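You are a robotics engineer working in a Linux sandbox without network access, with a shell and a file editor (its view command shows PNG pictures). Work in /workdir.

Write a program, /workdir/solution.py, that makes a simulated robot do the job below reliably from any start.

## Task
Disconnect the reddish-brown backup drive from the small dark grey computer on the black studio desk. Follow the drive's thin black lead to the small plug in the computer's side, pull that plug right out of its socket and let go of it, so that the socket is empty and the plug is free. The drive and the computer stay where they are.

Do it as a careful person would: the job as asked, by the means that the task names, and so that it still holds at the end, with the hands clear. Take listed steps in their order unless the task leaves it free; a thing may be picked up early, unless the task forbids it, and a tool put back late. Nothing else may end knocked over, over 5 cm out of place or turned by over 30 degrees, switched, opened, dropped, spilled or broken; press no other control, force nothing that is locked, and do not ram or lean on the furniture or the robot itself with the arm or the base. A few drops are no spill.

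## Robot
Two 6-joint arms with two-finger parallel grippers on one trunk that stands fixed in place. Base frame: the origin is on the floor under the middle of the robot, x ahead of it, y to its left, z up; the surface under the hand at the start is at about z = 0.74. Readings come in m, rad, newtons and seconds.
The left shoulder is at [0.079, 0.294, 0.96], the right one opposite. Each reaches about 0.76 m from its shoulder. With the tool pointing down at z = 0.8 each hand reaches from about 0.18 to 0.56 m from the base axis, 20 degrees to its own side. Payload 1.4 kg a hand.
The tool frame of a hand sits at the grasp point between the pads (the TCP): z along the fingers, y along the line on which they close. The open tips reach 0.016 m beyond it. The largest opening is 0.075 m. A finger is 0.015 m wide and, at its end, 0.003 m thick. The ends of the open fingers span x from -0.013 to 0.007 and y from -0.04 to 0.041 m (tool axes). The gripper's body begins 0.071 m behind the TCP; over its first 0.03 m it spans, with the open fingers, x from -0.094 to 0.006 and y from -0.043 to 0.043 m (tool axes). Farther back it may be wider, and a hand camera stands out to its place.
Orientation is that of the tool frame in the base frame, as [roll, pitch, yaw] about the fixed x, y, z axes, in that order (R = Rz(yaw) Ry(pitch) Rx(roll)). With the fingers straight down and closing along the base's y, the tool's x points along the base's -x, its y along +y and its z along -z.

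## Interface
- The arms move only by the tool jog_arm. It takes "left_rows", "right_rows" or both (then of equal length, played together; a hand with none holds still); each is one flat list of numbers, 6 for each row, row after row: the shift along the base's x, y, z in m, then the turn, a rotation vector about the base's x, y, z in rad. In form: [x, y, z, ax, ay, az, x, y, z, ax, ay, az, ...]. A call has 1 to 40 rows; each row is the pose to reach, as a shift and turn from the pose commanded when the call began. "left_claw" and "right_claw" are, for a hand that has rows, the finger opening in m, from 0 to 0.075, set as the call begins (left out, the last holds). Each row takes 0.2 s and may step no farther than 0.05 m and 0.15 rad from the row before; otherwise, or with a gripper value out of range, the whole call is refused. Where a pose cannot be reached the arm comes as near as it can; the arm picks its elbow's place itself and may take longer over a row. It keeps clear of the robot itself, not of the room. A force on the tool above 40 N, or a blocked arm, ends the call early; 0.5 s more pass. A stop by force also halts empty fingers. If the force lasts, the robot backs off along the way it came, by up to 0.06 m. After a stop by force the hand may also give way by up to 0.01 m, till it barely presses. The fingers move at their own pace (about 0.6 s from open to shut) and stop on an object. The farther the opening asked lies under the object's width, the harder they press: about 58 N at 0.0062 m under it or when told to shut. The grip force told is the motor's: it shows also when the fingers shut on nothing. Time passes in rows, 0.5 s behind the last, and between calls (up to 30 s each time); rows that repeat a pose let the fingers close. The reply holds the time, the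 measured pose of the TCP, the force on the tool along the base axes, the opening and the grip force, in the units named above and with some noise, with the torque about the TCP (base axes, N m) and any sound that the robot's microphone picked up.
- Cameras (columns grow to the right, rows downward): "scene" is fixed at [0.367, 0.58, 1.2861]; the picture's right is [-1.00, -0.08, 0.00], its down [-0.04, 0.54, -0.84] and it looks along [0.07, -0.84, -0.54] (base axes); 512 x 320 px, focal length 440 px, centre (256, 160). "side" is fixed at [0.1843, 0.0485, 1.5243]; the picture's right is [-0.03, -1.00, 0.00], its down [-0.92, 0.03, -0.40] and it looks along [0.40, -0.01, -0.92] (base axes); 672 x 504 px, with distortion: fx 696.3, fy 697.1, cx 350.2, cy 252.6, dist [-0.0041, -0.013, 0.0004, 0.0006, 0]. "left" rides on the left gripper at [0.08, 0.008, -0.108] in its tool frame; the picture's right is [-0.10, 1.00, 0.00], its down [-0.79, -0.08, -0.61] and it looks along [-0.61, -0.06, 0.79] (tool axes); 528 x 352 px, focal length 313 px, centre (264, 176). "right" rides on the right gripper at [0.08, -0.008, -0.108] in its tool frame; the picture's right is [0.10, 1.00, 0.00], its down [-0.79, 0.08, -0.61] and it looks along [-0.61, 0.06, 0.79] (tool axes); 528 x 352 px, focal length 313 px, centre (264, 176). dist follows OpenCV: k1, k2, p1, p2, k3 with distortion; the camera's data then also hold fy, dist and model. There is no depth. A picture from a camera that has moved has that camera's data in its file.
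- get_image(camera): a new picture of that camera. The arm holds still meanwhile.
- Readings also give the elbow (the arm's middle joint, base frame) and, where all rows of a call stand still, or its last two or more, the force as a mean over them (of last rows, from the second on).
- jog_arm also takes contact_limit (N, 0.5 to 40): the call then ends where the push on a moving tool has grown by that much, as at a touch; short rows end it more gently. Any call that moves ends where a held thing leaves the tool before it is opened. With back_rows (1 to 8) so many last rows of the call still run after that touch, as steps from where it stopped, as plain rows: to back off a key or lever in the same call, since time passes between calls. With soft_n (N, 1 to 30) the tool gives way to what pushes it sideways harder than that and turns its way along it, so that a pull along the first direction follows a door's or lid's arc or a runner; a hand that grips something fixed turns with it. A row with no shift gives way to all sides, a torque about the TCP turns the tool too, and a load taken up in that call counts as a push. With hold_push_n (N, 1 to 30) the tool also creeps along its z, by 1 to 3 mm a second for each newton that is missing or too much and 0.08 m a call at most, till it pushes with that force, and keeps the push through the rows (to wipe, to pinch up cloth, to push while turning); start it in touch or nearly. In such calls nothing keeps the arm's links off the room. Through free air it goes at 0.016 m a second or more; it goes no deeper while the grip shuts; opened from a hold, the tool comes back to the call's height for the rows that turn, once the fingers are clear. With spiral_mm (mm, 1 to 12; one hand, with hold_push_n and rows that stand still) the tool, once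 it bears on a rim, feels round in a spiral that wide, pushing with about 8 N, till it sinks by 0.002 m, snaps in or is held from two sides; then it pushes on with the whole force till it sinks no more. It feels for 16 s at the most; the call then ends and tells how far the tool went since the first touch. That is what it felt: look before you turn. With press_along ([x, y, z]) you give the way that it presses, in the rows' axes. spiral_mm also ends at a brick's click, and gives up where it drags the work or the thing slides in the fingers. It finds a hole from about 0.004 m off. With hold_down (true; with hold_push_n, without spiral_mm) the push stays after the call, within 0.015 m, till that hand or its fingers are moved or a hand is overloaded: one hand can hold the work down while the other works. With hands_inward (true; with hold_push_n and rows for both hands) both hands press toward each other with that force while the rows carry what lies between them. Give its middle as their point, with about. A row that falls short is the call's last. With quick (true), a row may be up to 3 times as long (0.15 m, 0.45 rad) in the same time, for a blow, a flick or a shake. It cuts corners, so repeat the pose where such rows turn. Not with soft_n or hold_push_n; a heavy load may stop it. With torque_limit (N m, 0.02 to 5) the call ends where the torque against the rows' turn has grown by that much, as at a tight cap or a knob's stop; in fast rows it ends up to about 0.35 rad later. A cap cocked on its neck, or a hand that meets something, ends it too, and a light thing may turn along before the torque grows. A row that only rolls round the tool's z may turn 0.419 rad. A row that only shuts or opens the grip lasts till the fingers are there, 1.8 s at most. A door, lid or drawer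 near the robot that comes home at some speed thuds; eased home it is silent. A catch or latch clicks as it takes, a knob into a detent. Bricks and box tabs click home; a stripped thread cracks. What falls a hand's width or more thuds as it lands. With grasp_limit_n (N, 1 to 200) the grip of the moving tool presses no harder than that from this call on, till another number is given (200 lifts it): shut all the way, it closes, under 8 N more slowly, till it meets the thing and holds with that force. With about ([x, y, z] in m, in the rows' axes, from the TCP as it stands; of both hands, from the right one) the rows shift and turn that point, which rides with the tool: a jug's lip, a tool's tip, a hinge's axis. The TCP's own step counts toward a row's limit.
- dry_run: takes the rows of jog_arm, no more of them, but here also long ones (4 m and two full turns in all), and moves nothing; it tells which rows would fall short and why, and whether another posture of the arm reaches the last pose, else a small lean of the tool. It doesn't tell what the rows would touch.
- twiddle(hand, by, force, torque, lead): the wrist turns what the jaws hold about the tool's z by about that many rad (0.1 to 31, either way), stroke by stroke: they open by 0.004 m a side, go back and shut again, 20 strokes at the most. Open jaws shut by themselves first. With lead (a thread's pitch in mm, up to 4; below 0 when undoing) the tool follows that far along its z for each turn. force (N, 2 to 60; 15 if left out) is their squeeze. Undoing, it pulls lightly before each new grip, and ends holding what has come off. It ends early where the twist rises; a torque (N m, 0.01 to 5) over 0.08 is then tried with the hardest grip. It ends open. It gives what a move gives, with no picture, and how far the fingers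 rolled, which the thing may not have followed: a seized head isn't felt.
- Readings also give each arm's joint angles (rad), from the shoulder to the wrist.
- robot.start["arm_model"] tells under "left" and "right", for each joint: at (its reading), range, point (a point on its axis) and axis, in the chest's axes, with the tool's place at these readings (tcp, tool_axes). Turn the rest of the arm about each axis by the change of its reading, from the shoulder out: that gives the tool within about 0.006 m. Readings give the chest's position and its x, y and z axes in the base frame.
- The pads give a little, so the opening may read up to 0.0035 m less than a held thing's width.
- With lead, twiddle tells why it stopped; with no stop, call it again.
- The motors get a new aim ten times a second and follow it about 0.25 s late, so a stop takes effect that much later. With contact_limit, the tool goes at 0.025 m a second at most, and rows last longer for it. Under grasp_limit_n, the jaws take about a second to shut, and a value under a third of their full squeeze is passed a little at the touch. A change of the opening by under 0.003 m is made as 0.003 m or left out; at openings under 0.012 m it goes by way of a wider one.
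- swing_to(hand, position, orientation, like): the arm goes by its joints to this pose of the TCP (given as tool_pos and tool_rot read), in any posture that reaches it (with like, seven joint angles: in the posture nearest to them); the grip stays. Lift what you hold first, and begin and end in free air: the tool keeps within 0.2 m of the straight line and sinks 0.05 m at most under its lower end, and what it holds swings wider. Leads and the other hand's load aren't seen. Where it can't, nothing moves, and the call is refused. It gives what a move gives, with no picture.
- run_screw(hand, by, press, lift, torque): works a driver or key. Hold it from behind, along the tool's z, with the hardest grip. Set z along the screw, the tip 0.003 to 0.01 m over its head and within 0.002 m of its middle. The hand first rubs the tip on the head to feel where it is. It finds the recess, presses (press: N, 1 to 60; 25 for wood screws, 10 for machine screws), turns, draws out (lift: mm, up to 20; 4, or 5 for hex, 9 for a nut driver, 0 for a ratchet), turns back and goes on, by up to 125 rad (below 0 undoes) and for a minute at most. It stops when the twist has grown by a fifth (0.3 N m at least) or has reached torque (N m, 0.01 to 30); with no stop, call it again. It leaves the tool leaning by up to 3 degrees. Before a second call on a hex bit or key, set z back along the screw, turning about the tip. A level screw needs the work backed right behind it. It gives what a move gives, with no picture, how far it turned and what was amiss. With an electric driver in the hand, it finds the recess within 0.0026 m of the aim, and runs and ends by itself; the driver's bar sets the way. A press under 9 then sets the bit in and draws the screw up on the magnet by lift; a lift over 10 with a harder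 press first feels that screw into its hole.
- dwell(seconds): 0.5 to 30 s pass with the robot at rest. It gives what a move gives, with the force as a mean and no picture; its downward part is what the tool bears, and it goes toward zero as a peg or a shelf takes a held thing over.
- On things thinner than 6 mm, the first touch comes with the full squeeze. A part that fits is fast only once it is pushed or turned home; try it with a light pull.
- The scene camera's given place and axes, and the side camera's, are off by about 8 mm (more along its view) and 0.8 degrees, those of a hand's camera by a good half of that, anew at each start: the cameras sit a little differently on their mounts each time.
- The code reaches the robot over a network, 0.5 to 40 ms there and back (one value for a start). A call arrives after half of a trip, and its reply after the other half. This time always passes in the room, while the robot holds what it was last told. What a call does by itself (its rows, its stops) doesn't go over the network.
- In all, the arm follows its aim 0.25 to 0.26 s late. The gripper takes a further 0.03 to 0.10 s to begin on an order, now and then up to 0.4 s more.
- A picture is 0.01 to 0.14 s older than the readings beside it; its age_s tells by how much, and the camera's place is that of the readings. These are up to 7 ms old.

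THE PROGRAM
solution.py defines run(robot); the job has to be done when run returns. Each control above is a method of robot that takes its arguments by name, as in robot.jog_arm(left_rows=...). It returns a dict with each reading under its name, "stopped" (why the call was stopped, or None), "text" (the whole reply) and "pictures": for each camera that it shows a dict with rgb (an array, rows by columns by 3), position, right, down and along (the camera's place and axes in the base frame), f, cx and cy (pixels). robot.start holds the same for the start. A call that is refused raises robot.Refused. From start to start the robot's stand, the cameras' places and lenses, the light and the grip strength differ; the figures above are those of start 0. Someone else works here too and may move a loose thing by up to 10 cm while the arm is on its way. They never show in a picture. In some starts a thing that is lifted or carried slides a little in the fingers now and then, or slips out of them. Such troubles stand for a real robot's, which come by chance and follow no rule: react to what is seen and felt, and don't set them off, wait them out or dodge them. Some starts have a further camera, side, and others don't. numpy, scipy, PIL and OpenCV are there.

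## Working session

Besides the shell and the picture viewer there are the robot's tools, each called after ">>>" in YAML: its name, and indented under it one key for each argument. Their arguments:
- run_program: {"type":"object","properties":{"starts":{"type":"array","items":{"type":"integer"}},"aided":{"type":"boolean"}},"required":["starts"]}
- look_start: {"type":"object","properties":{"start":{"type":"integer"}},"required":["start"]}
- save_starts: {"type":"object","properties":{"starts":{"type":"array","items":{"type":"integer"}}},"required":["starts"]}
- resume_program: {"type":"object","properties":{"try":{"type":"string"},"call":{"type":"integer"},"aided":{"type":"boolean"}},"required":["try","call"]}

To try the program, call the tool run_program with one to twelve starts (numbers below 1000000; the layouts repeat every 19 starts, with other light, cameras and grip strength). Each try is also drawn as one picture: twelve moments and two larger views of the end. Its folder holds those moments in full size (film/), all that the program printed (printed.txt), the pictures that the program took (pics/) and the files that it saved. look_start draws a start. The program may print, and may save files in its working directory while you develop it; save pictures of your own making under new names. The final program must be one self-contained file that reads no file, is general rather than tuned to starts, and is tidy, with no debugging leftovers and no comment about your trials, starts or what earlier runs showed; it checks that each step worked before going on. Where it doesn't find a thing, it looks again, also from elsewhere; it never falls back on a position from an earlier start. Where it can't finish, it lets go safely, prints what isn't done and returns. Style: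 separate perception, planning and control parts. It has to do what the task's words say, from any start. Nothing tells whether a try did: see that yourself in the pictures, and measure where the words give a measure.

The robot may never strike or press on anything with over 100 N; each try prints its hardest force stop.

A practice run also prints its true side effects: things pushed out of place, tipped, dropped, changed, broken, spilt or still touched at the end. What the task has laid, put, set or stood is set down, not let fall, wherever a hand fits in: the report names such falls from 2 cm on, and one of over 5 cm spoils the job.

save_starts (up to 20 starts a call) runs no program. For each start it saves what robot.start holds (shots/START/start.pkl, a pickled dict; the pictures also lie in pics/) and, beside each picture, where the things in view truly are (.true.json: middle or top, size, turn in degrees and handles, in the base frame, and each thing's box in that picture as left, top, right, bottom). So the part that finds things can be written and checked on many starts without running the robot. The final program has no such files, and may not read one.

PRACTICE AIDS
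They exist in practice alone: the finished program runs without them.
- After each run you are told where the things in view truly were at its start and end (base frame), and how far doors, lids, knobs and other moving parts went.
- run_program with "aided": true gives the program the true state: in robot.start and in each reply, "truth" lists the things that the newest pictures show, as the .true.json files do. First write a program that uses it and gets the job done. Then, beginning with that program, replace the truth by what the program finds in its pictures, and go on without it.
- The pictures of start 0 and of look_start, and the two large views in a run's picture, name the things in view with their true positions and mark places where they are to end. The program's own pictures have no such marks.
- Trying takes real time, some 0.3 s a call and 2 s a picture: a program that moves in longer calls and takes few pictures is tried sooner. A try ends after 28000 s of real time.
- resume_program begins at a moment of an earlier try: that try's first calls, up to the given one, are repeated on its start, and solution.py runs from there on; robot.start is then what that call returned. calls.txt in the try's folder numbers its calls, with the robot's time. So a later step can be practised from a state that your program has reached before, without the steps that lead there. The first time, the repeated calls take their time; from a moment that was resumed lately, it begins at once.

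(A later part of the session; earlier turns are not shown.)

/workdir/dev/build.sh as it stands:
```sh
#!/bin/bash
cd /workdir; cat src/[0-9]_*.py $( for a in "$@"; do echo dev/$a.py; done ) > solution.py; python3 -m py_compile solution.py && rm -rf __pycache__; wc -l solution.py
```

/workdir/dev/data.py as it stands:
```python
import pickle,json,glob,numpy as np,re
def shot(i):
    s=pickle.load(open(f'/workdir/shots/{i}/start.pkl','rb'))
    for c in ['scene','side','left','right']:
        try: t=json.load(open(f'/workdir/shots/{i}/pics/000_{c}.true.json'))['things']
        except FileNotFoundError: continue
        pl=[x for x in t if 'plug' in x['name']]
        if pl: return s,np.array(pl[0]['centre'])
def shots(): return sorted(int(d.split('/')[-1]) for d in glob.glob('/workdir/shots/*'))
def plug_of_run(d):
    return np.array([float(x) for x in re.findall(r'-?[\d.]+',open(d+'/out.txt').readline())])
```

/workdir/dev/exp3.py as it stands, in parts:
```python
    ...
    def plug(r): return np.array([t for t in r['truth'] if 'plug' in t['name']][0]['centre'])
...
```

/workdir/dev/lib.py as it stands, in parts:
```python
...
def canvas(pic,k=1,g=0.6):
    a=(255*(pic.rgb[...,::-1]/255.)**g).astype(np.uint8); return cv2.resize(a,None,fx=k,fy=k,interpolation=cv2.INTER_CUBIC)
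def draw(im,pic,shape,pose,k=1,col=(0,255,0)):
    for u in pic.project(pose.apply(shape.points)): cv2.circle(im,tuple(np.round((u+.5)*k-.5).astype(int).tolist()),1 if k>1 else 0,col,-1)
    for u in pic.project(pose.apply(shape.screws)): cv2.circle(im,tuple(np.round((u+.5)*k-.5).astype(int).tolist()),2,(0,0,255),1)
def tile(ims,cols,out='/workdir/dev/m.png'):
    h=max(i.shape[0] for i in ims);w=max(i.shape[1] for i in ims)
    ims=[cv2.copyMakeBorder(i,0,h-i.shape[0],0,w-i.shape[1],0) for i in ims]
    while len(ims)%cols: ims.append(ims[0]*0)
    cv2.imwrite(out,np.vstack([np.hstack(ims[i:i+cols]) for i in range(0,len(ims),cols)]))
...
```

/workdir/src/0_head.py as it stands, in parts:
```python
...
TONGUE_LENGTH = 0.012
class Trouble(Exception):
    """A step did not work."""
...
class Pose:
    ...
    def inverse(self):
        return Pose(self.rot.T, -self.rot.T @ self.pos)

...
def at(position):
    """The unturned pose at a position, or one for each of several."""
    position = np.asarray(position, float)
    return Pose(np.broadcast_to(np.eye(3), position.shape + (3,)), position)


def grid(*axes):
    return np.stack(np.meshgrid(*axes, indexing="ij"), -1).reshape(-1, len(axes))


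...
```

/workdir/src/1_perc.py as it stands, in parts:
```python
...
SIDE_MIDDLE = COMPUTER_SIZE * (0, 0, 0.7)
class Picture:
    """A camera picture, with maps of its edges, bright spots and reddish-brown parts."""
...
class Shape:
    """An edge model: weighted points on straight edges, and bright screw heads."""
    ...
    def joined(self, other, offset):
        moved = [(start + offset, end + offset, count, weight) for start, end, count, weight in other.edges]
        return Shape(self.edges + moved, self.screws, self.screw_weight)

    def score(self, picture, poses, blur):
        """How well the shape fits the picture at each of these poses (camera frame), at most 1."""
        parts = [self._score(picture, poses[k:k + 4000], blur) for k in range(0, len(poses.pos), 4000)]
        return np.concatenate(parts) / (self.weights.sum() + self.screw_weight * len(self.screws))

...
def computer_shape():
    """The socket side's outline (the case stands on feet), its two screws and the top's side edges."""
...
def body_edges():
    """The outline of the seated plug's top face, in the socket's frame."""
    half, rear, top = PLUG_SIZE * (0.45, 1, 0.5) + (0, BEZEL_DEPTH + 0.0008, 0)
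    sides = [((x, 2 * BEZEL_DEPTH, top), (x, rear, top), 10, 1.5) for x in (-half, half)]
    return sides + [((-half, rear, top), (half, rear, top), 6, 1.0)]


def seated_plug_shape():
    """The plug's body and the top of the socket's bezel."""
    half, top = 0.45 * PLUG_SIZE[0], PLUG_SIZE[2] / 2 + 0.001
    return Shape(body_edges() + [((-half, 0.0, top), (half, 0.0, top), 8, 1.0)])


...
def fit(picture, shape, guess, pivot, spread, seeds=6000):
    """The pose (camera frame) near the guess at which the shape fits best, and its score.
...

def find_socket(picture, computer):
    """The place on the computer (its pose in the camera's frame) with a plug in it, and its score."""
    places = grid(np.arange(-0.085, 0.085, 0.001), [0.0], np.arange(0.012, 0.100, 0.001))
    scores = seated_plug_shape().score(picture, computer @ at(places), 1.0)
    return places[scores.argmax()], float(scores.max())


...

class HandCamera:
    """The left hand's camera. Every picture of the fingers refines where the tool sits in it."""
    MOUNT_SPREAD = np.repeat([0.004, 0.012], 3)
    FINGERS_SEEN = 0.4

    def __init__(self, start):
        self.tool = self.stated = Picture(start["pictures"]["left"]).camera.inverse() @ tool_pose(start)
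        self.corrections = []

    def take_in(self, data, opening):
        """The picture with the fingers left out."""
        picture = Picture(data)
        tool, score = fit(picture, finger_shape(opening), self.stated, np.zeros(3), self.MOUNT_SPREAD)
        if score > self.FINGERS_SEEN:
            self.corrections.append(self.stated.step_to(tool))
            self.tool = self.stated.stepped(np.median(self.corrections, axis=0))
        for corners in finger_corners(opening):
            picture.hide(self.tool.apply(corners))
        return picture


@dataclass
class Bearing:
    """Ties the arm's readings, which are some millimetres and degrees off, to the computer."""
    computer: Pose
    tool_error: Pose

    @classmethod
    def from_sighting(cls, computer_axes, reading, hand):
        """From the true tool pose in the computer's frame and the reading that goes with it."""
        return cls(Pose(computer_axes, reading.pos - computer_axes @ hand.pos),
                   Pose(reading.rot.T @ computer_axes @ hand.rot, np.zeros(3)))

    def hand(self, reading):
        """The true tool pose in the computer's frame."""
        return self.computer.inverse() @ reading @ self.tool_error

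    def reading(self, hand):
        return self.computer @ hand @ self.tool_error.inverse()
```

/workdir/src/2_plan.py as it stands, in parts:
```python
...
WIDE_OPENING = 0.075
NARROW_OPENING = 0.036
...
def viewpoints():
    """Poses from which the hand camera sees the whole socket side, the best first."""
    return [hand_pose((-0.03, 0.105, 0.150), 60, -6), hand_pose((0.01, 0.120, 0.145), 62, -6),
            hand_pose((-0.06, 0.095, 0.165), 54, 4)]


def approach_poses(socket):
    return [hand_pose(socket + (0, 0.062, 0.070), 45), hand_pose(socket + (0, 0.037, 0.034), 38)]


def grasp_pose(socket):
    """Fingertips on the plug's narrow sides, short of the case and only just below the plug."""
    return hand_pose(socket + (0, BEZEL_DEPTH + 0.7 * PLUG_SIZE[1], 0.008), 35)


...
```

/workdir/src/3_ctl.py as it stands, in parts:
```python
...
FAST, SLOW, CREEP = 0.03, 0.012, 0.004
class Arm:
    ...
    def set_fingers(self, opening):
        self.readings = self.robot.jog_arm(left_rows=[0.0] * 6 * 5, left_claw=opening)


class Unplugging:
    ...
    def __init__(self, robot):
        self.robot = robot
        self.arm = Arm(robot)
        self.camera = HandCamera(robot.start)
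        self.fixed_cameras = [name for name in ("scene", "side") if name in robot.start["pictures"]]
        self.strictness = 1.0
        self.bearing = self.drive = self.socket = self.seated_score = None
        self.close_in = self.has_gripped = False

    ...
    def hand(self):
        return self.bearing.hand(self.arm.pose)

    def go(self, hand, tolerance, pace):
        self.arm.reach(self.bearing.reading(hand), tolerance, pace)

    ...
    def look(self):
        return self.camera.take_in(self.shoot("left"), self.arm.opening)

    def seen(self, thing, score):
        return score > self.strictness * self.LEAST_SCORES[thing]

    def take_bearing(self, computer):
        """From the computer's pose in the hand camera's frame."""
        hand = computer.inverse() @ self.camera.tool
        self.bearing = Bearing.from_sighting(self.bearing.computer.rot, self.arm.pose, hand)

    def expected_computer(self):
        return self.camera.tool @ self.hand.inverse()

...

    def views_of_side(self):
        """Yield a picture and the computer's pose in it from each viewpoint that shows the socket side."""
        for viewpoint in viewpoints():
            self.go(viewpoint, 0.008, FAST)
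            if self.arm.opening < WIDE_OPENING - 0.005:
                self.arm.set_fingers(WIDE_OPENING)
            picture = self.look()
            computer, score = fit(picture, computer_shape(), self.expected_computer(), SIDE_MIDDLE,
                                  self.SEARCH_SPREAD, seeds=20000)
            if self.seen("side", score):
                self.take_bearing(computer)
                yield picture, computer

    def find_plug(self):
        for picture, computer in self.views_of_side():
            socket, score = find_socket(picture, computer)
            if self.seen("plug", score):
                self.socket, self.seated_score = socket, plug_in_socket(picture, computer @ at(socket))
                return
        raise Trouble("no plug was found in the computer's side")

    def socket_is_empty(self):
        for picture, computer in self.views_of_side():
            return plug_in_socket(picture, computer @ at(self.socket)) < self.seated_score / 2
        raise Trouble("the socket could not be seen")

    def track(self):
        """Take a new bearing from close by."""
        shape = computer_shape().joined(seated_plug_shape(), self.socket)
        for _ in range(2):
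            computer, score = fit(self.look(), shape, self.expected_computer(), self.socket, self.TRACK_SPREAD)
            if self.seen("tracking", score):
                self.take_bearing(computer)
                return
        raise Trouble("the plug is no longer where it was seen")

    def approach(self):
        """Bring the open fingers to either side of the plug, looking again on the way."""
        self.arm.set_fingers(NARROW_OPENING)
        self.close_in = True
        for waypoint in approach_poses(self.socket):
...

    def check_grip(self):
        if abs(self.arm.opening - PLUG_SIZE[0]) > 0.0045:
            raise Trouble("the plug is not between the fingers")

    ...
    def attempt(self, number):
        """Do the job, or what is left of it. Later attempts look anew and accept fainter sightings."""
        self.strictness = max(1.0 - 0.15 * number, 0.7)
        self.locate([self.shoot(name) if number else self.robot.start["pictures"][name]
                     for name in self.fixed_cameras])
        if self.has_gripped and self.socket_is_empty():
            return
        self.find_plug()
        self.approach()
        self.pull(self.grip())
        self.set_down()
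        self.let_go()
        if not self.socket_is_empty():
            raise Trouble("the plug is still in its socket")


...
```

```bash
cd /workdir; cat dev/debug.py; echo ------; cat runs/011_start19/out.txt | head -120
```

```text
# ---- dev only ----
import pickle as _pk
np.set_printoptions(suppress=True, precision=1, linewidth=220)
_out=open('out.txt','w'); _J=[]
def _p(*a): print(*a,file=_out,flush=True)
def _wrap(cls,name,post=None,pre=False):
    f=getattr(cls,name)
    def g(self,*a,**k):
        if pre: _p('==',name)
        r=f(self,*a,**k)
        if post: post(self,r,*a,**k)
        return r
    setattr(cls,name,g)
def _st(arm,tag):
    r=arm.readings; j=_J[0]
    h=j.hand if j.bearing else arm.pose
    _p('  ',tag,r['time_s'],'hand',h.pos*1000,'lean %.0f'%np.degrees(np.arctan2(-h.rot[1,2],-h.rot[2,2])),'close',np.degrees(h.rot[1:,1]),'strain',arm.strain[:3]*1000,'F',r['left_wrist_force'],'op',r['left_opening'],'j5,7',r['left_joint angles'][4],r['left_joint angles'][6])
_wrap(Arm,'jog',lambda s,r,step,pace:_st(s,'jog %s'%(step[:3]*1000)))
_wrap(Arm,'set_fingers',lambda s,r,o:_st(s,'fingers'))
_wrap(Unplugging,'__init__',lambda s,r,rb:_J.append(s))
for _n in 'locate find_plug socket_is_empty approach grip pull set_down let_go withdraw'.split(): _wrap(Unplugging,_n,pre=True)
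_wrap(Unplugging,'take_bearing',lambda s,r,*a:_st(s.arm,'SIGHT'))
_wrap(Unplugging,'seen',lambda s,r,t,sc:_p('   SCORE',t,round(sc,2)))
_wrap(Unplugging,'tongue_is_clear',lambda s,r,*a:_p('   tongue',r))
def _wf(name,fmt):
    f=globals()[name]
    def g(*a,**k):
        r=f(*a,**k); _p('    ',name,fmt(r)); return r
    globals()[name]=g
_wf('fit',lambda r:'%.2f'%r[1]); _wf('find_socket',lambda r:(r[0]*1000,round(r[1],2))); _wf('plug_in_socket',lambda r:round(r,2))
_wf('find_computer',lambda r:(r[0].pos*1000,r[1]*1000,round(r[2],2)))
_sf=Arm.set_fingers
def _sf2(self,o):
    if o>0.02 and self.opening<0.02: self.robot.get_image(camera='left'); _sf(self,o); self.robot.get_image(camera='left')
    else: _sf(self,o)
Arm.set_fingers=_sf2
------
== locate
     fit 0.28
     fit 0.50
     find_computer (array([567.6,  10.8, 740. ]), array([ 41.8, -96.1]), 0.5)
   SCORE computer 0.5
== find_plug
   jog [233.1 -24.9 -66.8] 4.7 hand [-30.2 103.2 153.7] lean 59 close [ 6.5 -0.5] strain [ 0.2  1.8 -3.7] F [-6.9, -2.2, 1.8] op 0.0751 j5,7 1.171 1.45
     fit 0.71
     fit 0.69
   SCORE side 0.69
   SIGHT 4.7 hand [-29.2 101.4 161.9] lean 59 close [6.9 0.1] strain [ 0.2  1.8 -3.7] F [-6.9, -2.2, 1.8] op 0.0751 j5,7 1.171 1.45
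     find_socket (array([-35.,   0.,  45.]), 0.45)
   SCORE plug 0.45
     plug_in_socket 0.38
== approach
   fingers 7.2 hand [-29.  101.3 161.5] lean 59 close [6.7 0.1] strain [ 0.2  1.8 -3.7] F [0.7, 0.3, 0.5] op 0.036 j5,7 1.164 1.454
   jog [ -5.7 -39.3 -46.5] 9.1 hand [-35.9  65.7 106.8] lean 46 close [-0.6  1.3] strain [ 0.9 -3.7  8.2] F [5.8, 0.2, -2.4] op 0.036 j5,7 0.693 1.817
   jog [ 0.9 -3.7  8.2] 10.0 hand [-35.7  63.  113.2] lean 45 close [-0.2  0.3] strain [ 1.6 -4.7  9.9] F [2.2, 0.9, -1.7] op 0.036 j5,7 0.695 1.815
     fit 0.50
     fit 0.55
   SCORE tracking 0.55
   SIGHT 10.0 hand [-36.7  66.8 110.6] lean 45 close [0.4 1.1] strain [ 1.6 -4.7  9.9] F [2.2, 0.9, -1.7] op 0.036 j5,7 0.695 1.815
   jog [  1.9 -29.8 -31.6] 12.2 hand [-33.9  36.2  89.5] lean 38 close [ 0.7 -1.2] strain [ -1.1   0.8 -10.5] F [-6.0, 2.1, 1.2] op 0.036 j5,7 0.642 1.883
   jog [ -1.1   0.8 -10.5] 13.1 hand [-32.2  35.8  82.1] lean 38 close [-0.1 -0.8] strain [ -3.9   2.  -13.6] F [-4.6, 1.0, 1.5] op 0.036 j5,7 0.621 1.902
     fit 0.48
     fit 0.43
   SCORE tracking 0.43
   SIGHT 13.1 hand [-33.2  35.6  83.1] lean 39 close [-0.2 -0.3] strain [ -3.9   2.  -13.6] F [-4.6, 1.0, 1.5] op 0.036 j5,7 0.621 1.902
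   jog [ -1.8 -12.6 -30.1] 15.1 hand [-33.   21.8  57.8] lean 36 close [-0.1 -0.4] strain [-2.   1.2 -4.8] F [-1.3, 0.1, 2.8] op 0.036 j5,7 0.588 1.932
   jog [-2.   1.2 -4.8] 16.0 hand [-34.6  21.1  55. ] lean 35 close [ 0.1 -0. ] strain [-2.4  3.  -6.9] F [-5.3, 1.0, 2.6] op 0.036 j5,7 0.595 1.93
   jog [-0.5  1.9 -2. ] 16.9 hand [-33.2  21.5  53.8] lean 35 close [-0.1 -0.5] strain [-4.3  4.5 -7.7] F [-0.5, -0.5, 3.1] op 0.036 j5,7 0.59 1.93
     fit 0.57
     fit 0.36
   SCORE tracking 0.36
   SIGHT 16.9 hand [-33.9  19.6  50. ] lean 35 close [ 0.1 -0.2] strain [-4.3  4.5 -7.7] F [-0.5, -0.5, 3.1] op 0.036 j5,7 0.59 1.93
   jog [-1.1  3.4  3. ] 18.5 hand [-33.5  21.2  49.3] lean 35 close [ 0.2 -0.6] strain [-1.5  1.8  3.7] F [5.4, -1.3, 0.9] op 0.0362 j5,7 0.574 1.925
   jog [-1.5  1.8  3.7] 19.4 hand [-36.   22.4  49.2] lean 35 close [0.3 0.2] strain [-0.5  2.4  7.4] F [7.1, -2.4, -1.4] op 0.0362 j5,7 0.592 1.923
   jog [1.  0.6 3.8] 20.3 hand [-38.3  23.4  49.8] lean 35 close [0.  0.7] strain [ 2.8  2.  10.6] F [2.1, -0.9, -0.7] op 0.0362 j5,7 0.597 1.929
   jog [ 3.3 -0.4  3.2] 21.2 hand [-38.2  24.   50.5] lean 35 close [-0.   0.8] strain [ 6.1  1.  13.1] F [-0.7, -0.9, -0.3] op 0.036 j5,7 0.602 1.927
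   jog [ 3.2 -1.   2.5] 22.1 hand [-36.9  24.5  51.8] lean 35 close [-0.1  0.8] strain [ 8.  -0.5 14.2] F [1.8, -1.5, -0.1] op 0.036 j5,7 0.607 1.927
     fit 0.61
     fit 0.35
   SCORE tracking 0.35
   SIGHT 22.1 hand [-38.6  22.4  50.6] lean 34 close [0.1 1. ] strain [ 8.  -0.5 14.2] F [1.8, -1.5, -0.1] op 0.036 j5,7 0.607 1.927
   jog [3.6 0.7 2.4] 23.6 hand [-36.2  23.8  51.8] lean 35 close [-0.2  0.6] strain [ 1.2 -0.8  1.2] F [3.7, -1.2, -0.5] op 0.036 j5,7 0.6 1.927
     fit 0.59
     fit 0.34
   SCORE tracking 0.34
   SIGHT 23.6 hand [-36.   24.   52.1] lean 35 close [-0.2  0.8] strain [ 1.2 -0.8  1.2] F [3.7, -1.2, -0.5] op 0.036 j5,7 0.6 1.927
== grip
   fingers 26.0 hand [-34.7  23.6  51.2] lean 35 close [-0.1  0.1] strain [ 1.2 -0.8  1.2] F [2.1, -1.5, -0.3] op 0.0151 j5,7 0.583 1.925
== pull
   jog [-0.  7.  0.] 27.1 hand [-34.3  24.1  51.3] lean 35 close [ 0.  -0.2] strain [-0.4  6.5 -0.1] F [4.1, -4.5, -0.1] op 0.0151 j5,7 0.581 1.92
   jog [-0.  7.  0.] 28.2 hand [-34.1  25.3  51.1] lean 35 close [ 0.3 -0.5] strain [-0.7 12.3  0.1] F [6.1, -6.3, 0.0] op 0.0151 j5,7 0.571 1.915
   jog [-0.  7.  0.] 29.3 hand [-33.9  25.9  51.2] lean 36 close [ 0.3 -0.8] strain [-0.9 18.7  0. ] F [8.7, -9.1, -0.7] op 0.0151 j5,7 0.564 1.911
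   jog [-0.  7.  0.] 30.4 hand [-34.   26.5  51.2] lean 36 close [ 0.5 -0.9] strain [-0.9 25.1  0. ] F [6.9, -11.4, -0.5] op 0.0151 j5,7 0.557 1.906
   jog [-0.  7.  0.] 31.5 hand [-22.5  52.4  66.2] lean 37 close [-0.  -3.2] strain [-12.2   6.1 -15. ] F [6.1, -2.1, -0.8] op 0.0151 j5,7 0.571 1.848
     fit 0.46
     fit 0.55
   SCORE tongue 0.55
   tongue False
   jog [-0.  7.  0.] 33.0 hand [-25.1  52.9  66.5] lean 37 close [ 1.1 -3.2] strain [ -9.7  12.6 -15.3] F [5.4, -5.2, 0.1] op 0.0149 j5,7 0.574 1.827
     fit 0.48
     fit 0.55
   SCORE tongue 0.55
   tongue False
   jog [-0.  7.  0.] 34.5 hand [-24.8  56.6  68.7] lean 38 close [ 1.3 -3.7] strain [-10.   15.9 -17.5] F [5.2, -3.9, 0.4] op 0.0149 j5,7 0.578 1.812
     fit 0.45
     fit 0.55
   SCORE tongue 0.55
   tongue False
   jog [-0.  7.  0.] 36.0 hand [-23.6  61.2  71.8] lean 38 close [ 1.5 -4.3] strain [-11.3  18.3 -20.6] F [5.1, -5.5, 0.8] op 0.0149 j5,7 0.579 1.794
     fit 0.44
     fit 0.55
   SCORE tongue 0.55
   tongue False
   jog [-0.  7.  0.] 37.5 hand [-23.6  64.9  74. ] lean 39 close [ 2.  -4.8] strain [-11.2  21.6 -22.8] F [5.0, -5.6, 0.2] op 0.0149 j5,7 0.581 1.775
     fit 0.41
     fit 0.56
   SCORE tongue 0.56
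   tongue False
   jog [-0.  7.  0.] 39.0 hand [-23.3  69.1  76.6] lean 40 close [ 2.3 -5.2] strain [-11.6  24.4 -25.4] F [5.7, -6.6, 1.4] op 0.0149 j5,7 0.586 1.756
     fit 0.43
     fit 0.56
   SCORE tongue 0.56
   tongue False
== set_down
   jog [ 40.  -39.3 -29.2] 43.7 hand [ 9.5 48.  40.7] lean 25 close [11.1 -2.9] strain [ -4.5   6.  -18.7] F [-11.1, 1.6, 3.0] op 0.0149 j5,7 1.138 1.632
== let_go
   fingers 45.4 hand [10.4 50.5 39. ] lean 24 close [11. -3.] strain [ -4.5   6.  -18.7] F [-2.1, -0.3, 2.1] op 0.036 j5,7 1.143 1.632
   jog [-0.1 15.  70. ] 47.4 hand [ 0.3 70.6 84.5] lean 23 close [10.6  0.6] strain [5.6 1.  5.8] F [1.0, -0.9, -1.7] op 0.036 j5,7 1.414 1.607
== socket_is_empty
   jog [-30.6  34.2  65.5] 49.3 hand [-24.2 105.9 150.3] lean 59 close [ 4.9 -0.4] strain [-5.8 -0.9 -0.3] F [2.7, -1.0, -2.1] op 0.036 j5,7 0.984 1.548
   fingers 51.0 hand [-24.7 105.6 150.8] lean 59 close [ 4.8 -0.2] strain [-5.8 -0.9 -0.3] F [5.3, 0.4, -1.7] op 0.0751 j5,7 0.988 1.548
     fit 0.70
     fit 0.69
   SCORE side 0.69
   SIGHT 51.0 hand [-21.5 106.2 156.9] lean 58 close [ 3.3 -1.6] strain [-5.8 -0.9 -0.3] F [5.3, 0.4, -1.7] op 0.0751 j5,7 0.988 1.548
     plug_in_socket -0.03
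== withdraw
   jog [-275.3   91.6   91.1] 55.4 hand [-294.2  200.   256.1] lean 0 close [57.3 -0. ] strain [-2.  -0.3 -8.1] F [3.7, -0.5, 2.3] op 0.0751 j5,7 1.356 0.316
```

```bash
cd /workdir; ls runs/011_start19 runs/011_start19/pics; ls runs | tail -30; grep -H find_socket runs/0{08,09,10,11}*/out.txt; ls dev; cat dev/mont.py
```

```text
runs/011_start19:
calls.txt
film
film.png
out.txt
pics
printed.txt
solution.py

runs/011_start19/pics:
000_left.json
000_left.png
000_right.json
000_right.png
000_scene.json
000_scene.png
000_side.json
000_side.png
002_left.json
002_left.png
007_left.json
007_left.png
011_left.json
011_left.png
015_left.json
015_left.png
022_left.json
022_left.png
025_left.json
025_left.png
033_left.json
033_left.png
035_left.json
035_left.png
038_left.json
038_left.png
040_left.json
040_left.png
042_left.json
042_left.png
044_left.json
044_left.png
047_left.json
047_left.png
049_left.json
049_left.png
054_left.json
054_left.png
004_start0
004_start1
004_start2
006_start10
006_start11
006_start12
006_start3
006_start4
006_start5
006_start6
006_start7
006_start8
006_start9
007_start3
008_start3
008_start4
008_start5
009_start3
009_start4
009_start5
010_start13
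010_start14
010_start3
010_start4
011_start15
011_start16
011_start17
011_start18
011_start19
011_start37
runs/008_start3/out.txt:     find_socket (array([-34.,   0.,  50.]), 0.48)
runs/008_start4/out.txt:     find_socket (array([-35.,   0.,  48.]), 0.58)
runs/008_start5/out.txt:     find_socket (array([-36.,   0.,  49.]), 0.53)
runs/009_start3/out.txt:     find_socket (array([-35.,   0.,  50.]), 0.48)
runs/009_start4/out.txt:     find_socket (array([-36.,   0.,  49.]), 0.59)
runs/009_start5/out.txt:     find_socket (array([-36.,   0.,  50.]), 0.5)
runs/010_start13/out.txt:     find_socket (array([-36.,   0.,  50.]), 0.61)
runs/010_start14/out.txt:     find_socket (array([-34.,   0.,  50.]), 0.56)
runs/010_start3/out.txt:     find_socket (array([-35.,   0.,  49.]), 0.47)
runs/010_start4/out.txt:     find_socket (array([-36.,   0.,  49.]), 0.59)
runs/011_start15/out.txt:     find_socket (array([-36.,   0.,  50.]), 0.6)
runs/011_start16/out.txt:     find_socket (array([-34.,   0.,  50.]), 0.56)
runs/011_start17/out.txt:     find_socket (array([-35.,   0.,  49.]), 0.6)
runs/011_start17/out.txt:     find_socket (array([-35.,   0.,  49.]), 0.59)
runs/011_start18/out.txt:     find_socket (array([-36.,   0.,  49.]), 0.61)
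runs/011_start19/out.txt:     find_socket (array([-35.,   0.,  45.]), 0.45)
runs/011_start37/out.txt:     find_socket (array([-36.,   0.,  49.]), 0.52)
build.sh
calib.py
calibf.py
col.py
ctl.py
data.py
debug.py
exp1.py
exp2.py
exp3.py
exp4.py
faults.py
kin.py
lib.py
m.png
mont.py
ov.py
ov_left0.png
ov_left1.png
ov_right0.png
ov_right1.png
ov_scene0.png
ov_scene1.png
ov_side0.png
ov_side1.png
t_coarse.py
t_ik.py
t_ik2.py
t_near.py
t_survey.py
t_wrong.py
tri.py
z.png
zoomf.py
import sys,cv2,numpy as np
def mont(files,out,cols=3,g=0.6,k=1.0):
    ims=[]
    for f in files:
        a=cv2.imread(f) if isinstance(f,str) else f
        a=(255*(a/255.)**g).astype(np.uint8)
        s=min(528*k/a.shape[1],352*k/a.shape[0]); a=cv2.resize(a,None,fx=s,fy=s,interpolation=cv2.INTER_CUBIC)
        im=np.zeros((int(352*k),int(528*k),3),np.uint8); im[:a.shape[0],:a.shape[1]]=a[:im.shape[0],:im.shape[1]]
        if isinstance(f,str): cv2.putText(im,'/'.join(f.split('/')[-3::2]),(3,12),0,0.4,(0,255,255),1)
        ims.append(im)
    while len(ims)%cols: ims.append(ims[0]*0)
    cv2.imwrite(out,np.vstack([np.hstack(ims[i:i+cols]) for i in range(0,len(ims),cols)]))
if __name__=='__main__':
    mont(sys.argv[3:],'dev/m.png',int(sys.argv[1]),k=float(sys.argv[2]))
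```

```bash
cd /workdir; cat dev/lib.py dev/t_survey.py | head -80; cat runs/011_start19/pics/002_left.json; python3 - <<'E'
import cv2,numpy as np
ims=[]
for f in ['runs/011_start19/pics/002_left.png','runs/011_start18/pics/002_left.png']:
    a=cv2.imread(f); a=(255*(a/255.)**0.55).astype(np.uint8); ims.append(cv2.resize(a,None,fx=1.6,fy=1.6,interpolation=cv2.INTER_CUBIC))
cv2.imwrite('dev/m.png',np.hstack(ims))
E
```

```text
import sys,glob
sys.path.insert(0,'/workdir/dev')
from data import *
for _f in sorted(glob.glob('/workdir/src/[0-9]_*.py')): exec(compile(open(_f).read(),_f,'exec'))
np.set_printoptions(suppress=True,precision=1,linewidth=200)
def canvas(pic,k=1,g=0.6):
    a=(255*(pic.rgb[...,::-1]/255.)**g).astype(np.uint8); return cv2.resize(a,None,fx=k,fy=k,interpolation=cv2.INTER_CUBIC)
def draw(im,pic,shape,pose,k=1,col=(0,255,0)):
    for u in pic.project(pose.apply(shape.points)): cv2.circle(im,tuple(np.round((u+.5)*k-.5).astype(int).tolist()),1 if k>1 else 0,col,-1)
    for u in pic.project(pose.apply(shape.screws)): cv2.circle(im,tuple(np.round((u+.5)*k-.5).astype(int).tolist()),2,(0,0,255),1)
def tile(ims,cols,out='/workdir/dev/m.png'):
    h=max(i.shape[0] for i in ims);w=max(i.shape[1] for i in ims)
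    ims=[cv2.copyMakeBorder(i,0,h-i.shape[0],0,w-i.shape[1],0) for i in ims]
    while len(ims)%cols: ims.append(ims[0]*0)
    cv2.imwrite(out,np.vstack([np.hstack(ims[i:i+cols]) for i in range(0,len(ims),cols)]))
def toolpose(r): return Pose(Rotation.from_euler('xyz',r['left_tool_rot']).as_matrix(),np.array(r['left_tool_pos']))
SOCK=np.array([-0.035,0,0.05])
def truecomp(P): return at(P-SOCK-(0,0.017,0))
from lib import *; import time
ims=[]
for d in sorted(glob.glob('../runs/006_*')):
    L=pickle.load(open(d+'/log.pkl','rb')); P=plug_of_run(d); T=truecomp(P)
    pic=Picture(L[0][1]['pictures']['left']); t0=time.time()
    pose,sc=fit(pic,computer_shape(),pic.camera.inverse()@T,SIDE_MIDDLE,np.array([.025,.025,.02,.07,.07,.07]),20000)
    so,ss=find_socket(pic,pose)
    e=T.step_to(pic.camera@pose)
    print(d[-7:],e[:3]*1000,np.degrees(e[3:]),f'{sc:.2f}',so*1000,f'{ss:.2f} {time.time()-t0:.1f}s')
    im=canvas(pic,2); draw(im,pic,computer_shape(),pose,2); draw(im,pic,plug_shape(),pose@at(so),2,(0,255,255)); ims.append(im[:360,:760])
tile(ims[:6],2)
{"position": [0.5337, 0.1673, 1.0166], "right": [-0.9838, 0.1536, -0.0921], "down": [0.1768, 0.9146, -0.3636], "along": [0.0284, -0.374, -0.927], "f": 312.8, "cx": 264.0, "cy": 176.0, "age_s": 0.036}
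```

View /workdir/dev/m.png

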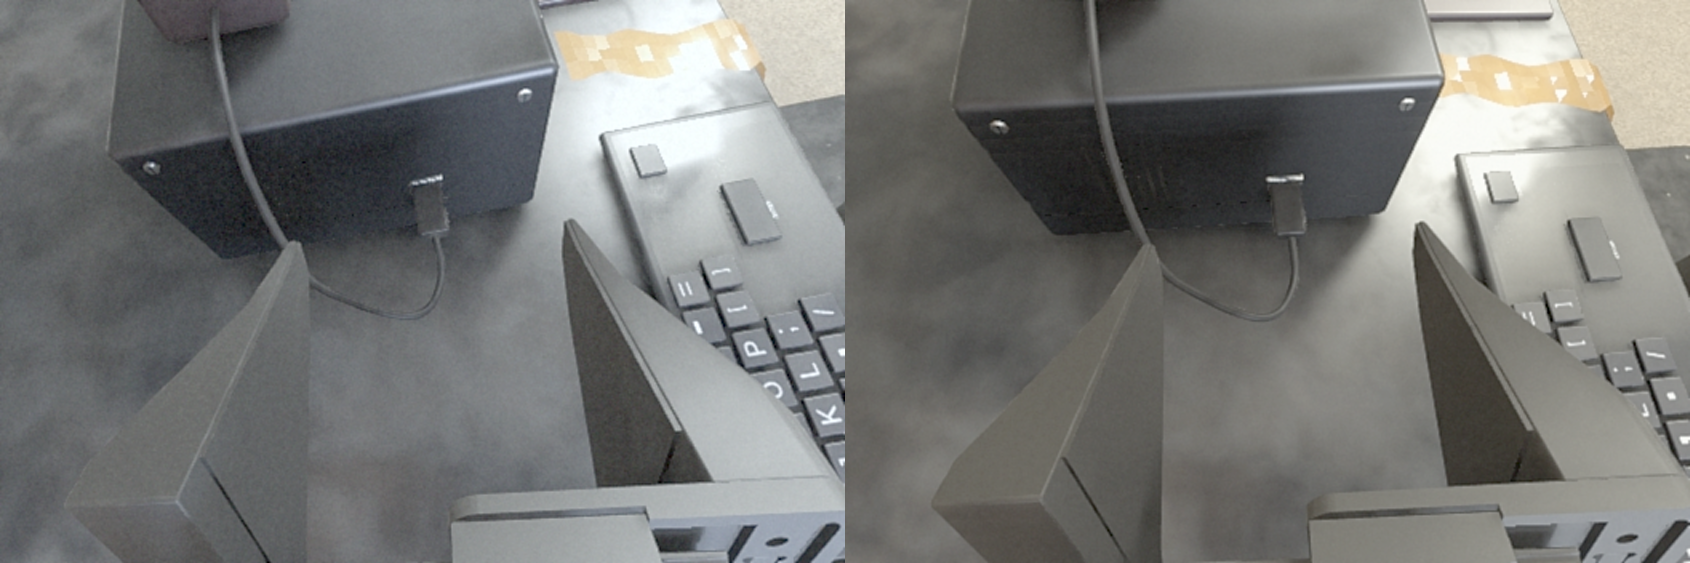

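```bash
cd /workdir/dev; cat data.py | head -40; cat > t_sock.py <<'E'
from lib import *; import json,re,os
from PIL import Image
def load(f):
    d=json.load(open(f[:-4]+'.json')); d['rgb']=np.array(Image.open(f).convert('RGB')); return d
ims=[]
for d in sorted(glob.glob('../runs/0[01][089]_*')+glob.glob('../runs/011_*')):
    if not os.path.exists(d+'/out.txt'): continue
    txt=open(d+'/out.txt').read()
    m=re.search(r'find_computer \(array\(\[(.*?)\]',txt); 
    if not m: continue
    c=np.array([float(v) for v in m.group(1).split(',')])/1000
    fs=sorted(glob.glob(d+'/pics/*_left.png'))[1:4]
    comp=at(c); out=[]; views=[]
    for k,f in enumerate(fs):
        pic=Picture(load(f))
        pose,sc=fit(pic,computer_shape(),pic.camera.inverse()@comp,SIDE_MIDDLE,np.array([.025,.025,.02,.07,.07,.07]) if k==0 else np.repeat([0.005,0.02],3),20000 if k==0 else 6000)
        comp=pic.camera@pose
        places=grid(np.arange(-0.045,-0.025,0.001),[0.0],np.arange(0.040,0.0605,0.001))
        s=seated_plug_shape().score(pic,pose@at(places),1.0); views.append(s)
        out.append('%.2f %s %.2f'%(sc,places[s.argmax()][[0,2]]*1000,s.max()))
        if d.endswith('19'):
            print((s.reshape(20,-1).max(0)*100).round())
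            im=canvas(pic,2); draw(im,pic,computer_shape(),pose,2); draw(im,pic,seated_plug_shape(),pose@at(places[s.argmax()]),2,(0,255,255)); ims.append(im[:500,:900])
    print(d[8:],' | '.join(out),'SUM',places[sum(views).argmax()][[0,2]]*1000)
tile(ims,2)
E
python3 t_sock.py
```

```text
import pickle,json,glob,numpy as np,re
def shot(i):
    s=pickle.load(open(f'/workdir/shots/{i}/start.pkl','rb'))
    for c in ['scene','side','left','right']:
        try: t=json.load(open(f'/workdir/shots/{i}/pics/000_{c}.true.json'))['things']
        except FileNotFoundError: continue
        pl=[x for x in t if 'plug' in x['name']]
        if pl: return s,np.array(pl[0]['centre'])
def shots(): return sorted(int(d.split('/')[-1]) for d in glob.glob('/workdir/shots/*'))
def plug_of_run(d):
    return np.array([float(x) for x in re.findall(r'-?[\d.]+',open(d+'/out.txt').readline())])
008_start3 0.68 [-35.  50.] 0.48 | 0.59 [-36.  49.] 0.49 | 0.38 [-36.  51.] 0.40 SUM [-36.  50.]
008_start4 0.70 [-35.  49.] 0.58 | 0.65 [-36.  50.] 0.65 | 0.43 [-35.  50.] 0.56 SUM [-35.  49.]
008_start5 0.65 [-36.  49.] 0.53 | 0.61 [-36.  50.] 0.56 | 0.40 [-35.  51.] 0.51 SUM [-35.  50.]
009_start3 0.66 [-35.  50.] 0.48 | 0.60 [-36.  50.] 0.47 | 0.38 [-37.  52.] 0.43 SUM [-36.  50.]
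009_start4 0.70 [-36.  49.] 0.59 | 0.63 [-36.  49.] 0.61 | 0.42 [-36.  50.] 0.53 SUM [-36.  49.]
009_start5 0.66 [-36.  50.] 0.50 | 0.58 [-36.  50.] 0.52 | 0.40 [-36.  51.] 0.48 SUM [-36.  50.]
010_start13 0.69 [-36.  50.] 0.61 | 0.64 [-36.  51.] 0.60 | 0.43 [-35.  51.] 0.50 SUM [-35.  50.]
010_start14 0.66 [-34.  50.] 0.56 | 0.62 [-36.  50.] 0.55 | 0.38 [-36.  49.] 0.52 SUM [-35.  50.]
010_start3 0.67 [-35.  49.] 0.47 | 0.60 [-36.  50.] 0.44 | 0.37 [-36.  51.] 0.39 SUM [-36.  50.]
010_start4 0.70 [-36.  50.] 0.59 | 0.65 [-36.  50.] 0.63 | 0.42 [-35.  50.] 0.50 SUM [-36.  50.]
011_start15 0.59 [-27.  47.] 0.23 | 0.64 [-37.  48.] 0.68 | 0.68 [-36.  49.] 0.60 SUM [-36.  50.]
011_start16 0.70 [-34.  50.] 0.56 | 0.64 [-36.  50.] 0.62 | 0.43 [-35.  49.] 0.55 SUM [-35.  50.]
011_start17 0.72 [-36.  50.] 0.60 | 0.67 [-36.  50.] 0.56 | 0.44 [-36.  51.] 0.55 SUM [-36.  50.]
011_start18 0.70 [-36.  49.] 0.61 | 0.66 [-36.  50.] 0.57 | 0.42 [-35.  51.] 0.54 SUM [-36.  50.]
[23. 28. 35. 40. 44. 45. 44. 43. 42. 43. 44. 43. 40. 35. 29. 23. 17. 12.  7.  5.  3.]
[38. 43. 46. 49. 48. 47. 47. 51. 56. 60. 61. 58. 53. 46. 39. 33. 29. 27. 26. 25. 23.]
[51. 50. 48. 47. 47. 48. 49. 51. 52. 54. 54. 54. 53. 51. 48. 44. 40. 35. 31. 28. 26.]
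011_start19 0.69 [-35.  45.] 0.45 | 0.57 [-36.  50.] 0.61 | 0.41 [-35.  50.] 0.54 SUM [-35.  50.]
011_start37 0.68 [-36.  50.] 0.52 | 0.63 [-36.  50.] 0.58 | 0.43 [-35.  50.] 0.59 SUM [-35.  50.]
```

View /workdir/dev/m.png

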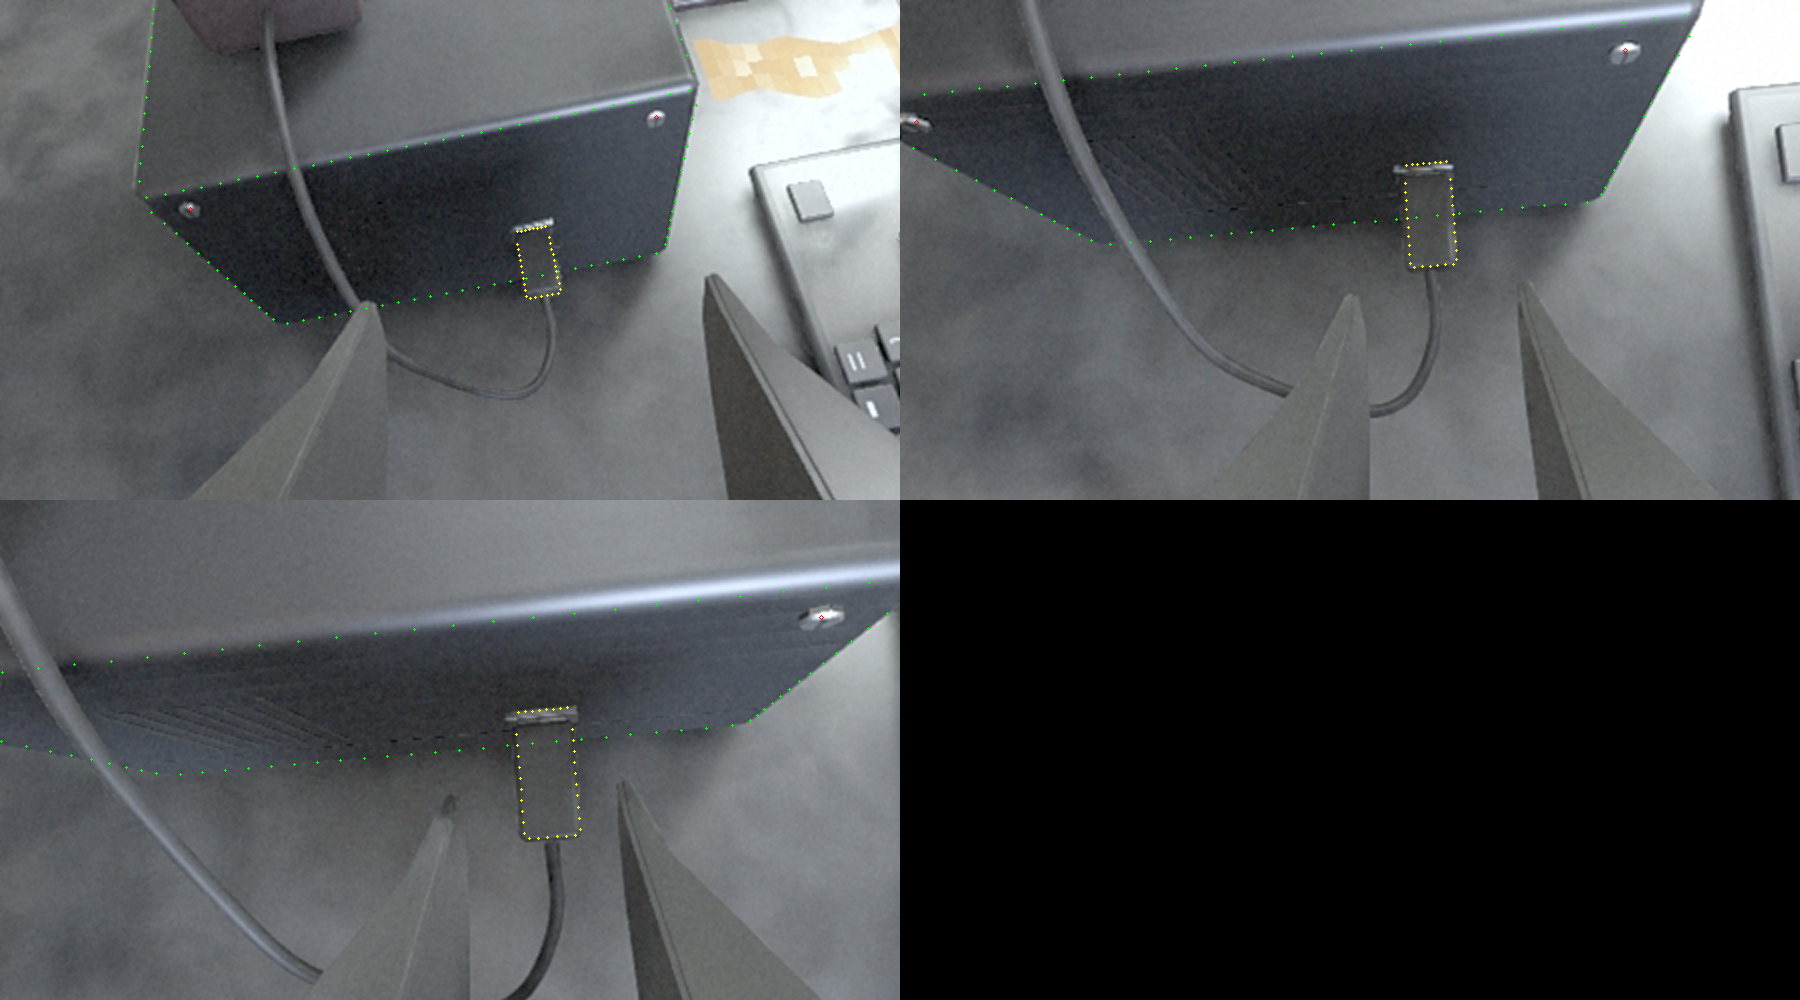

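```bash
cd /workdir; cp -r src dev/src_before_pool; python3 - <<'E'
p='src/1_perc.py'; s=open(p).read()
old=s[s.index('def find_socket('):s.index('class HandCamera')]
new='''@dataclass
class View:
    """A hand-camera picture and the computer's pose in that camera's frame."""
    picture: Picture
    computer: Pose

    def scores(self, shape, places):
        return shape.score(self.picture, self.computer @ at(places), 1.0)


def find_socket(views):
    """The place on the computer that has a plug in it by all these views, and its score."""
    places = grid(np.arange(-0.085, 0.085, 0.001), [0.0], np.arange(0.012, 0.100, 0.001))
    scores = np.mean([view.scores(seated_plug_shape(), places) for view in views], axis=0)
    return places[scores.argmax()], float(scores.max())


def plug_in_socket(view, socket):
    """The score of a plug that is wholly or partly in the socket."""
    play = np.arange(-0.002, 0.0021, 0.001)
    places = socket + grid(play, np.arange(0.0, TONGUE_LENGTH + 0.001, 0.001), play)
    return float(view.scores(Shape(body_edges()), places).max())


'''
open(p,'w').write(s.replace(old,new))

p='src/3_ctl.py'; s=open(p).read()
s=s.replace("self.bearing = self.drive = self.socket = self.seated_score = None","self.bearing = self.drive = self.socket = self.seated_view = None")
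old=s[s.index('    def views_of_side('):s.index('    def check_grip(')]
new='''    def views_of_side(self):
        """Yield a view from each viewpoint that shows the socket side."""
        for viewpoint in viewpoints():
            self.go(viewpoint, 0.008, FAST)
            if self.arm.opening < WIDE_OPENING - 0.005:
                self.arm.set_fingers(WIDE_OPENING)
            picture = self.look()
            computer, score = fit(picture, computer_shape(), self.expected_computer(), SIDE_MIDDLE,
                                  self.SEARCH_SPREAD, seeds=20000)
            if self.seen("side", score):
                self.take_bearing(computer)
                yield View(picture, computer)

    def find_plug(self):
        for view in self.views_of_side():
            socket, score = find_socket([view])
            if self.seen("plug", score):
                self.socket, self.seated_view = socket, view
                return
        raise Trouble("no plug was found in the computer's side")

    def socket_is_empty(self):
        for view in self.views_of_side():
            return plug_in_socket(view, self.socket) < plug_in_socket(self.seated_view, self.socket) / 2
        raise Trouble("the socket could not be seen")

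    def track(self, shape):
        """Take a new bearing from close by, on this part of the computer. Gives the view."""
        for _ in range(2):
            picture = self.look()
            computer, score = fit(picture, shape, self.expected_computer(), self.socket, self.TRACK_SPREAD)
            if self.seen("tracking", score):
                self.take_bearing(computer)
                return View(picture, computer)
        raise Trouble("the computer is no longer where it was seen")

    def approach(self):
        """Bring the open fingers close over the plug. Each look on the way refines the socket's place."""
        self.arm.set_fingers(NARROW_OPENING)
        self.close_in = True
        views = [self.seated_view]
        for waypoint in approach_poses(self.socket):
            self.go(waypoint, 0.005, SLOW)
            views.append(self.track(computer_shape()))
        socket, score = find_socket(views)
        if not self.seen("plug", score) or np.linalg.norm(socket - self.socket) > 0.012:
            raise Trouble("the plug is not where it was first seen")
        self.socket = socket

    def straddle(self):
        """Bring the open fingers to either side of the plug."""
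        grasp = grasp_pose(self.socket)
        for _ in range(3):
            self.go(grasp, 0.002, SLOW)
            self.track(computer_shape().joined(seated_plug_shape(), self.socket))
            if np.abs(self.hand.pos - grasp.pos).max() < 0.003:
                return
        raise Trouble("the fingers could not be placed at the plug")

'''
s=s.replace(old,new)
s=s.replace("        self.approach()\n","        self.approach()\n        self.straddle()\n")
s=s.replace('"""Bring the open fingers close over the plug. Each look on the way refines the socket\'s place."""','"""Bring the open fingers close over the plug. The looks on the way refine the socket\'s place."""')
open(p,'w').write(s)
E
sed -i "s/'locate find_plug socket_is_empty approach grip/'locate find_plug socket_is_empty approach straddle grip/" dev/debug.py
dev/build.sh debug
```

```text
751 solution.py
```

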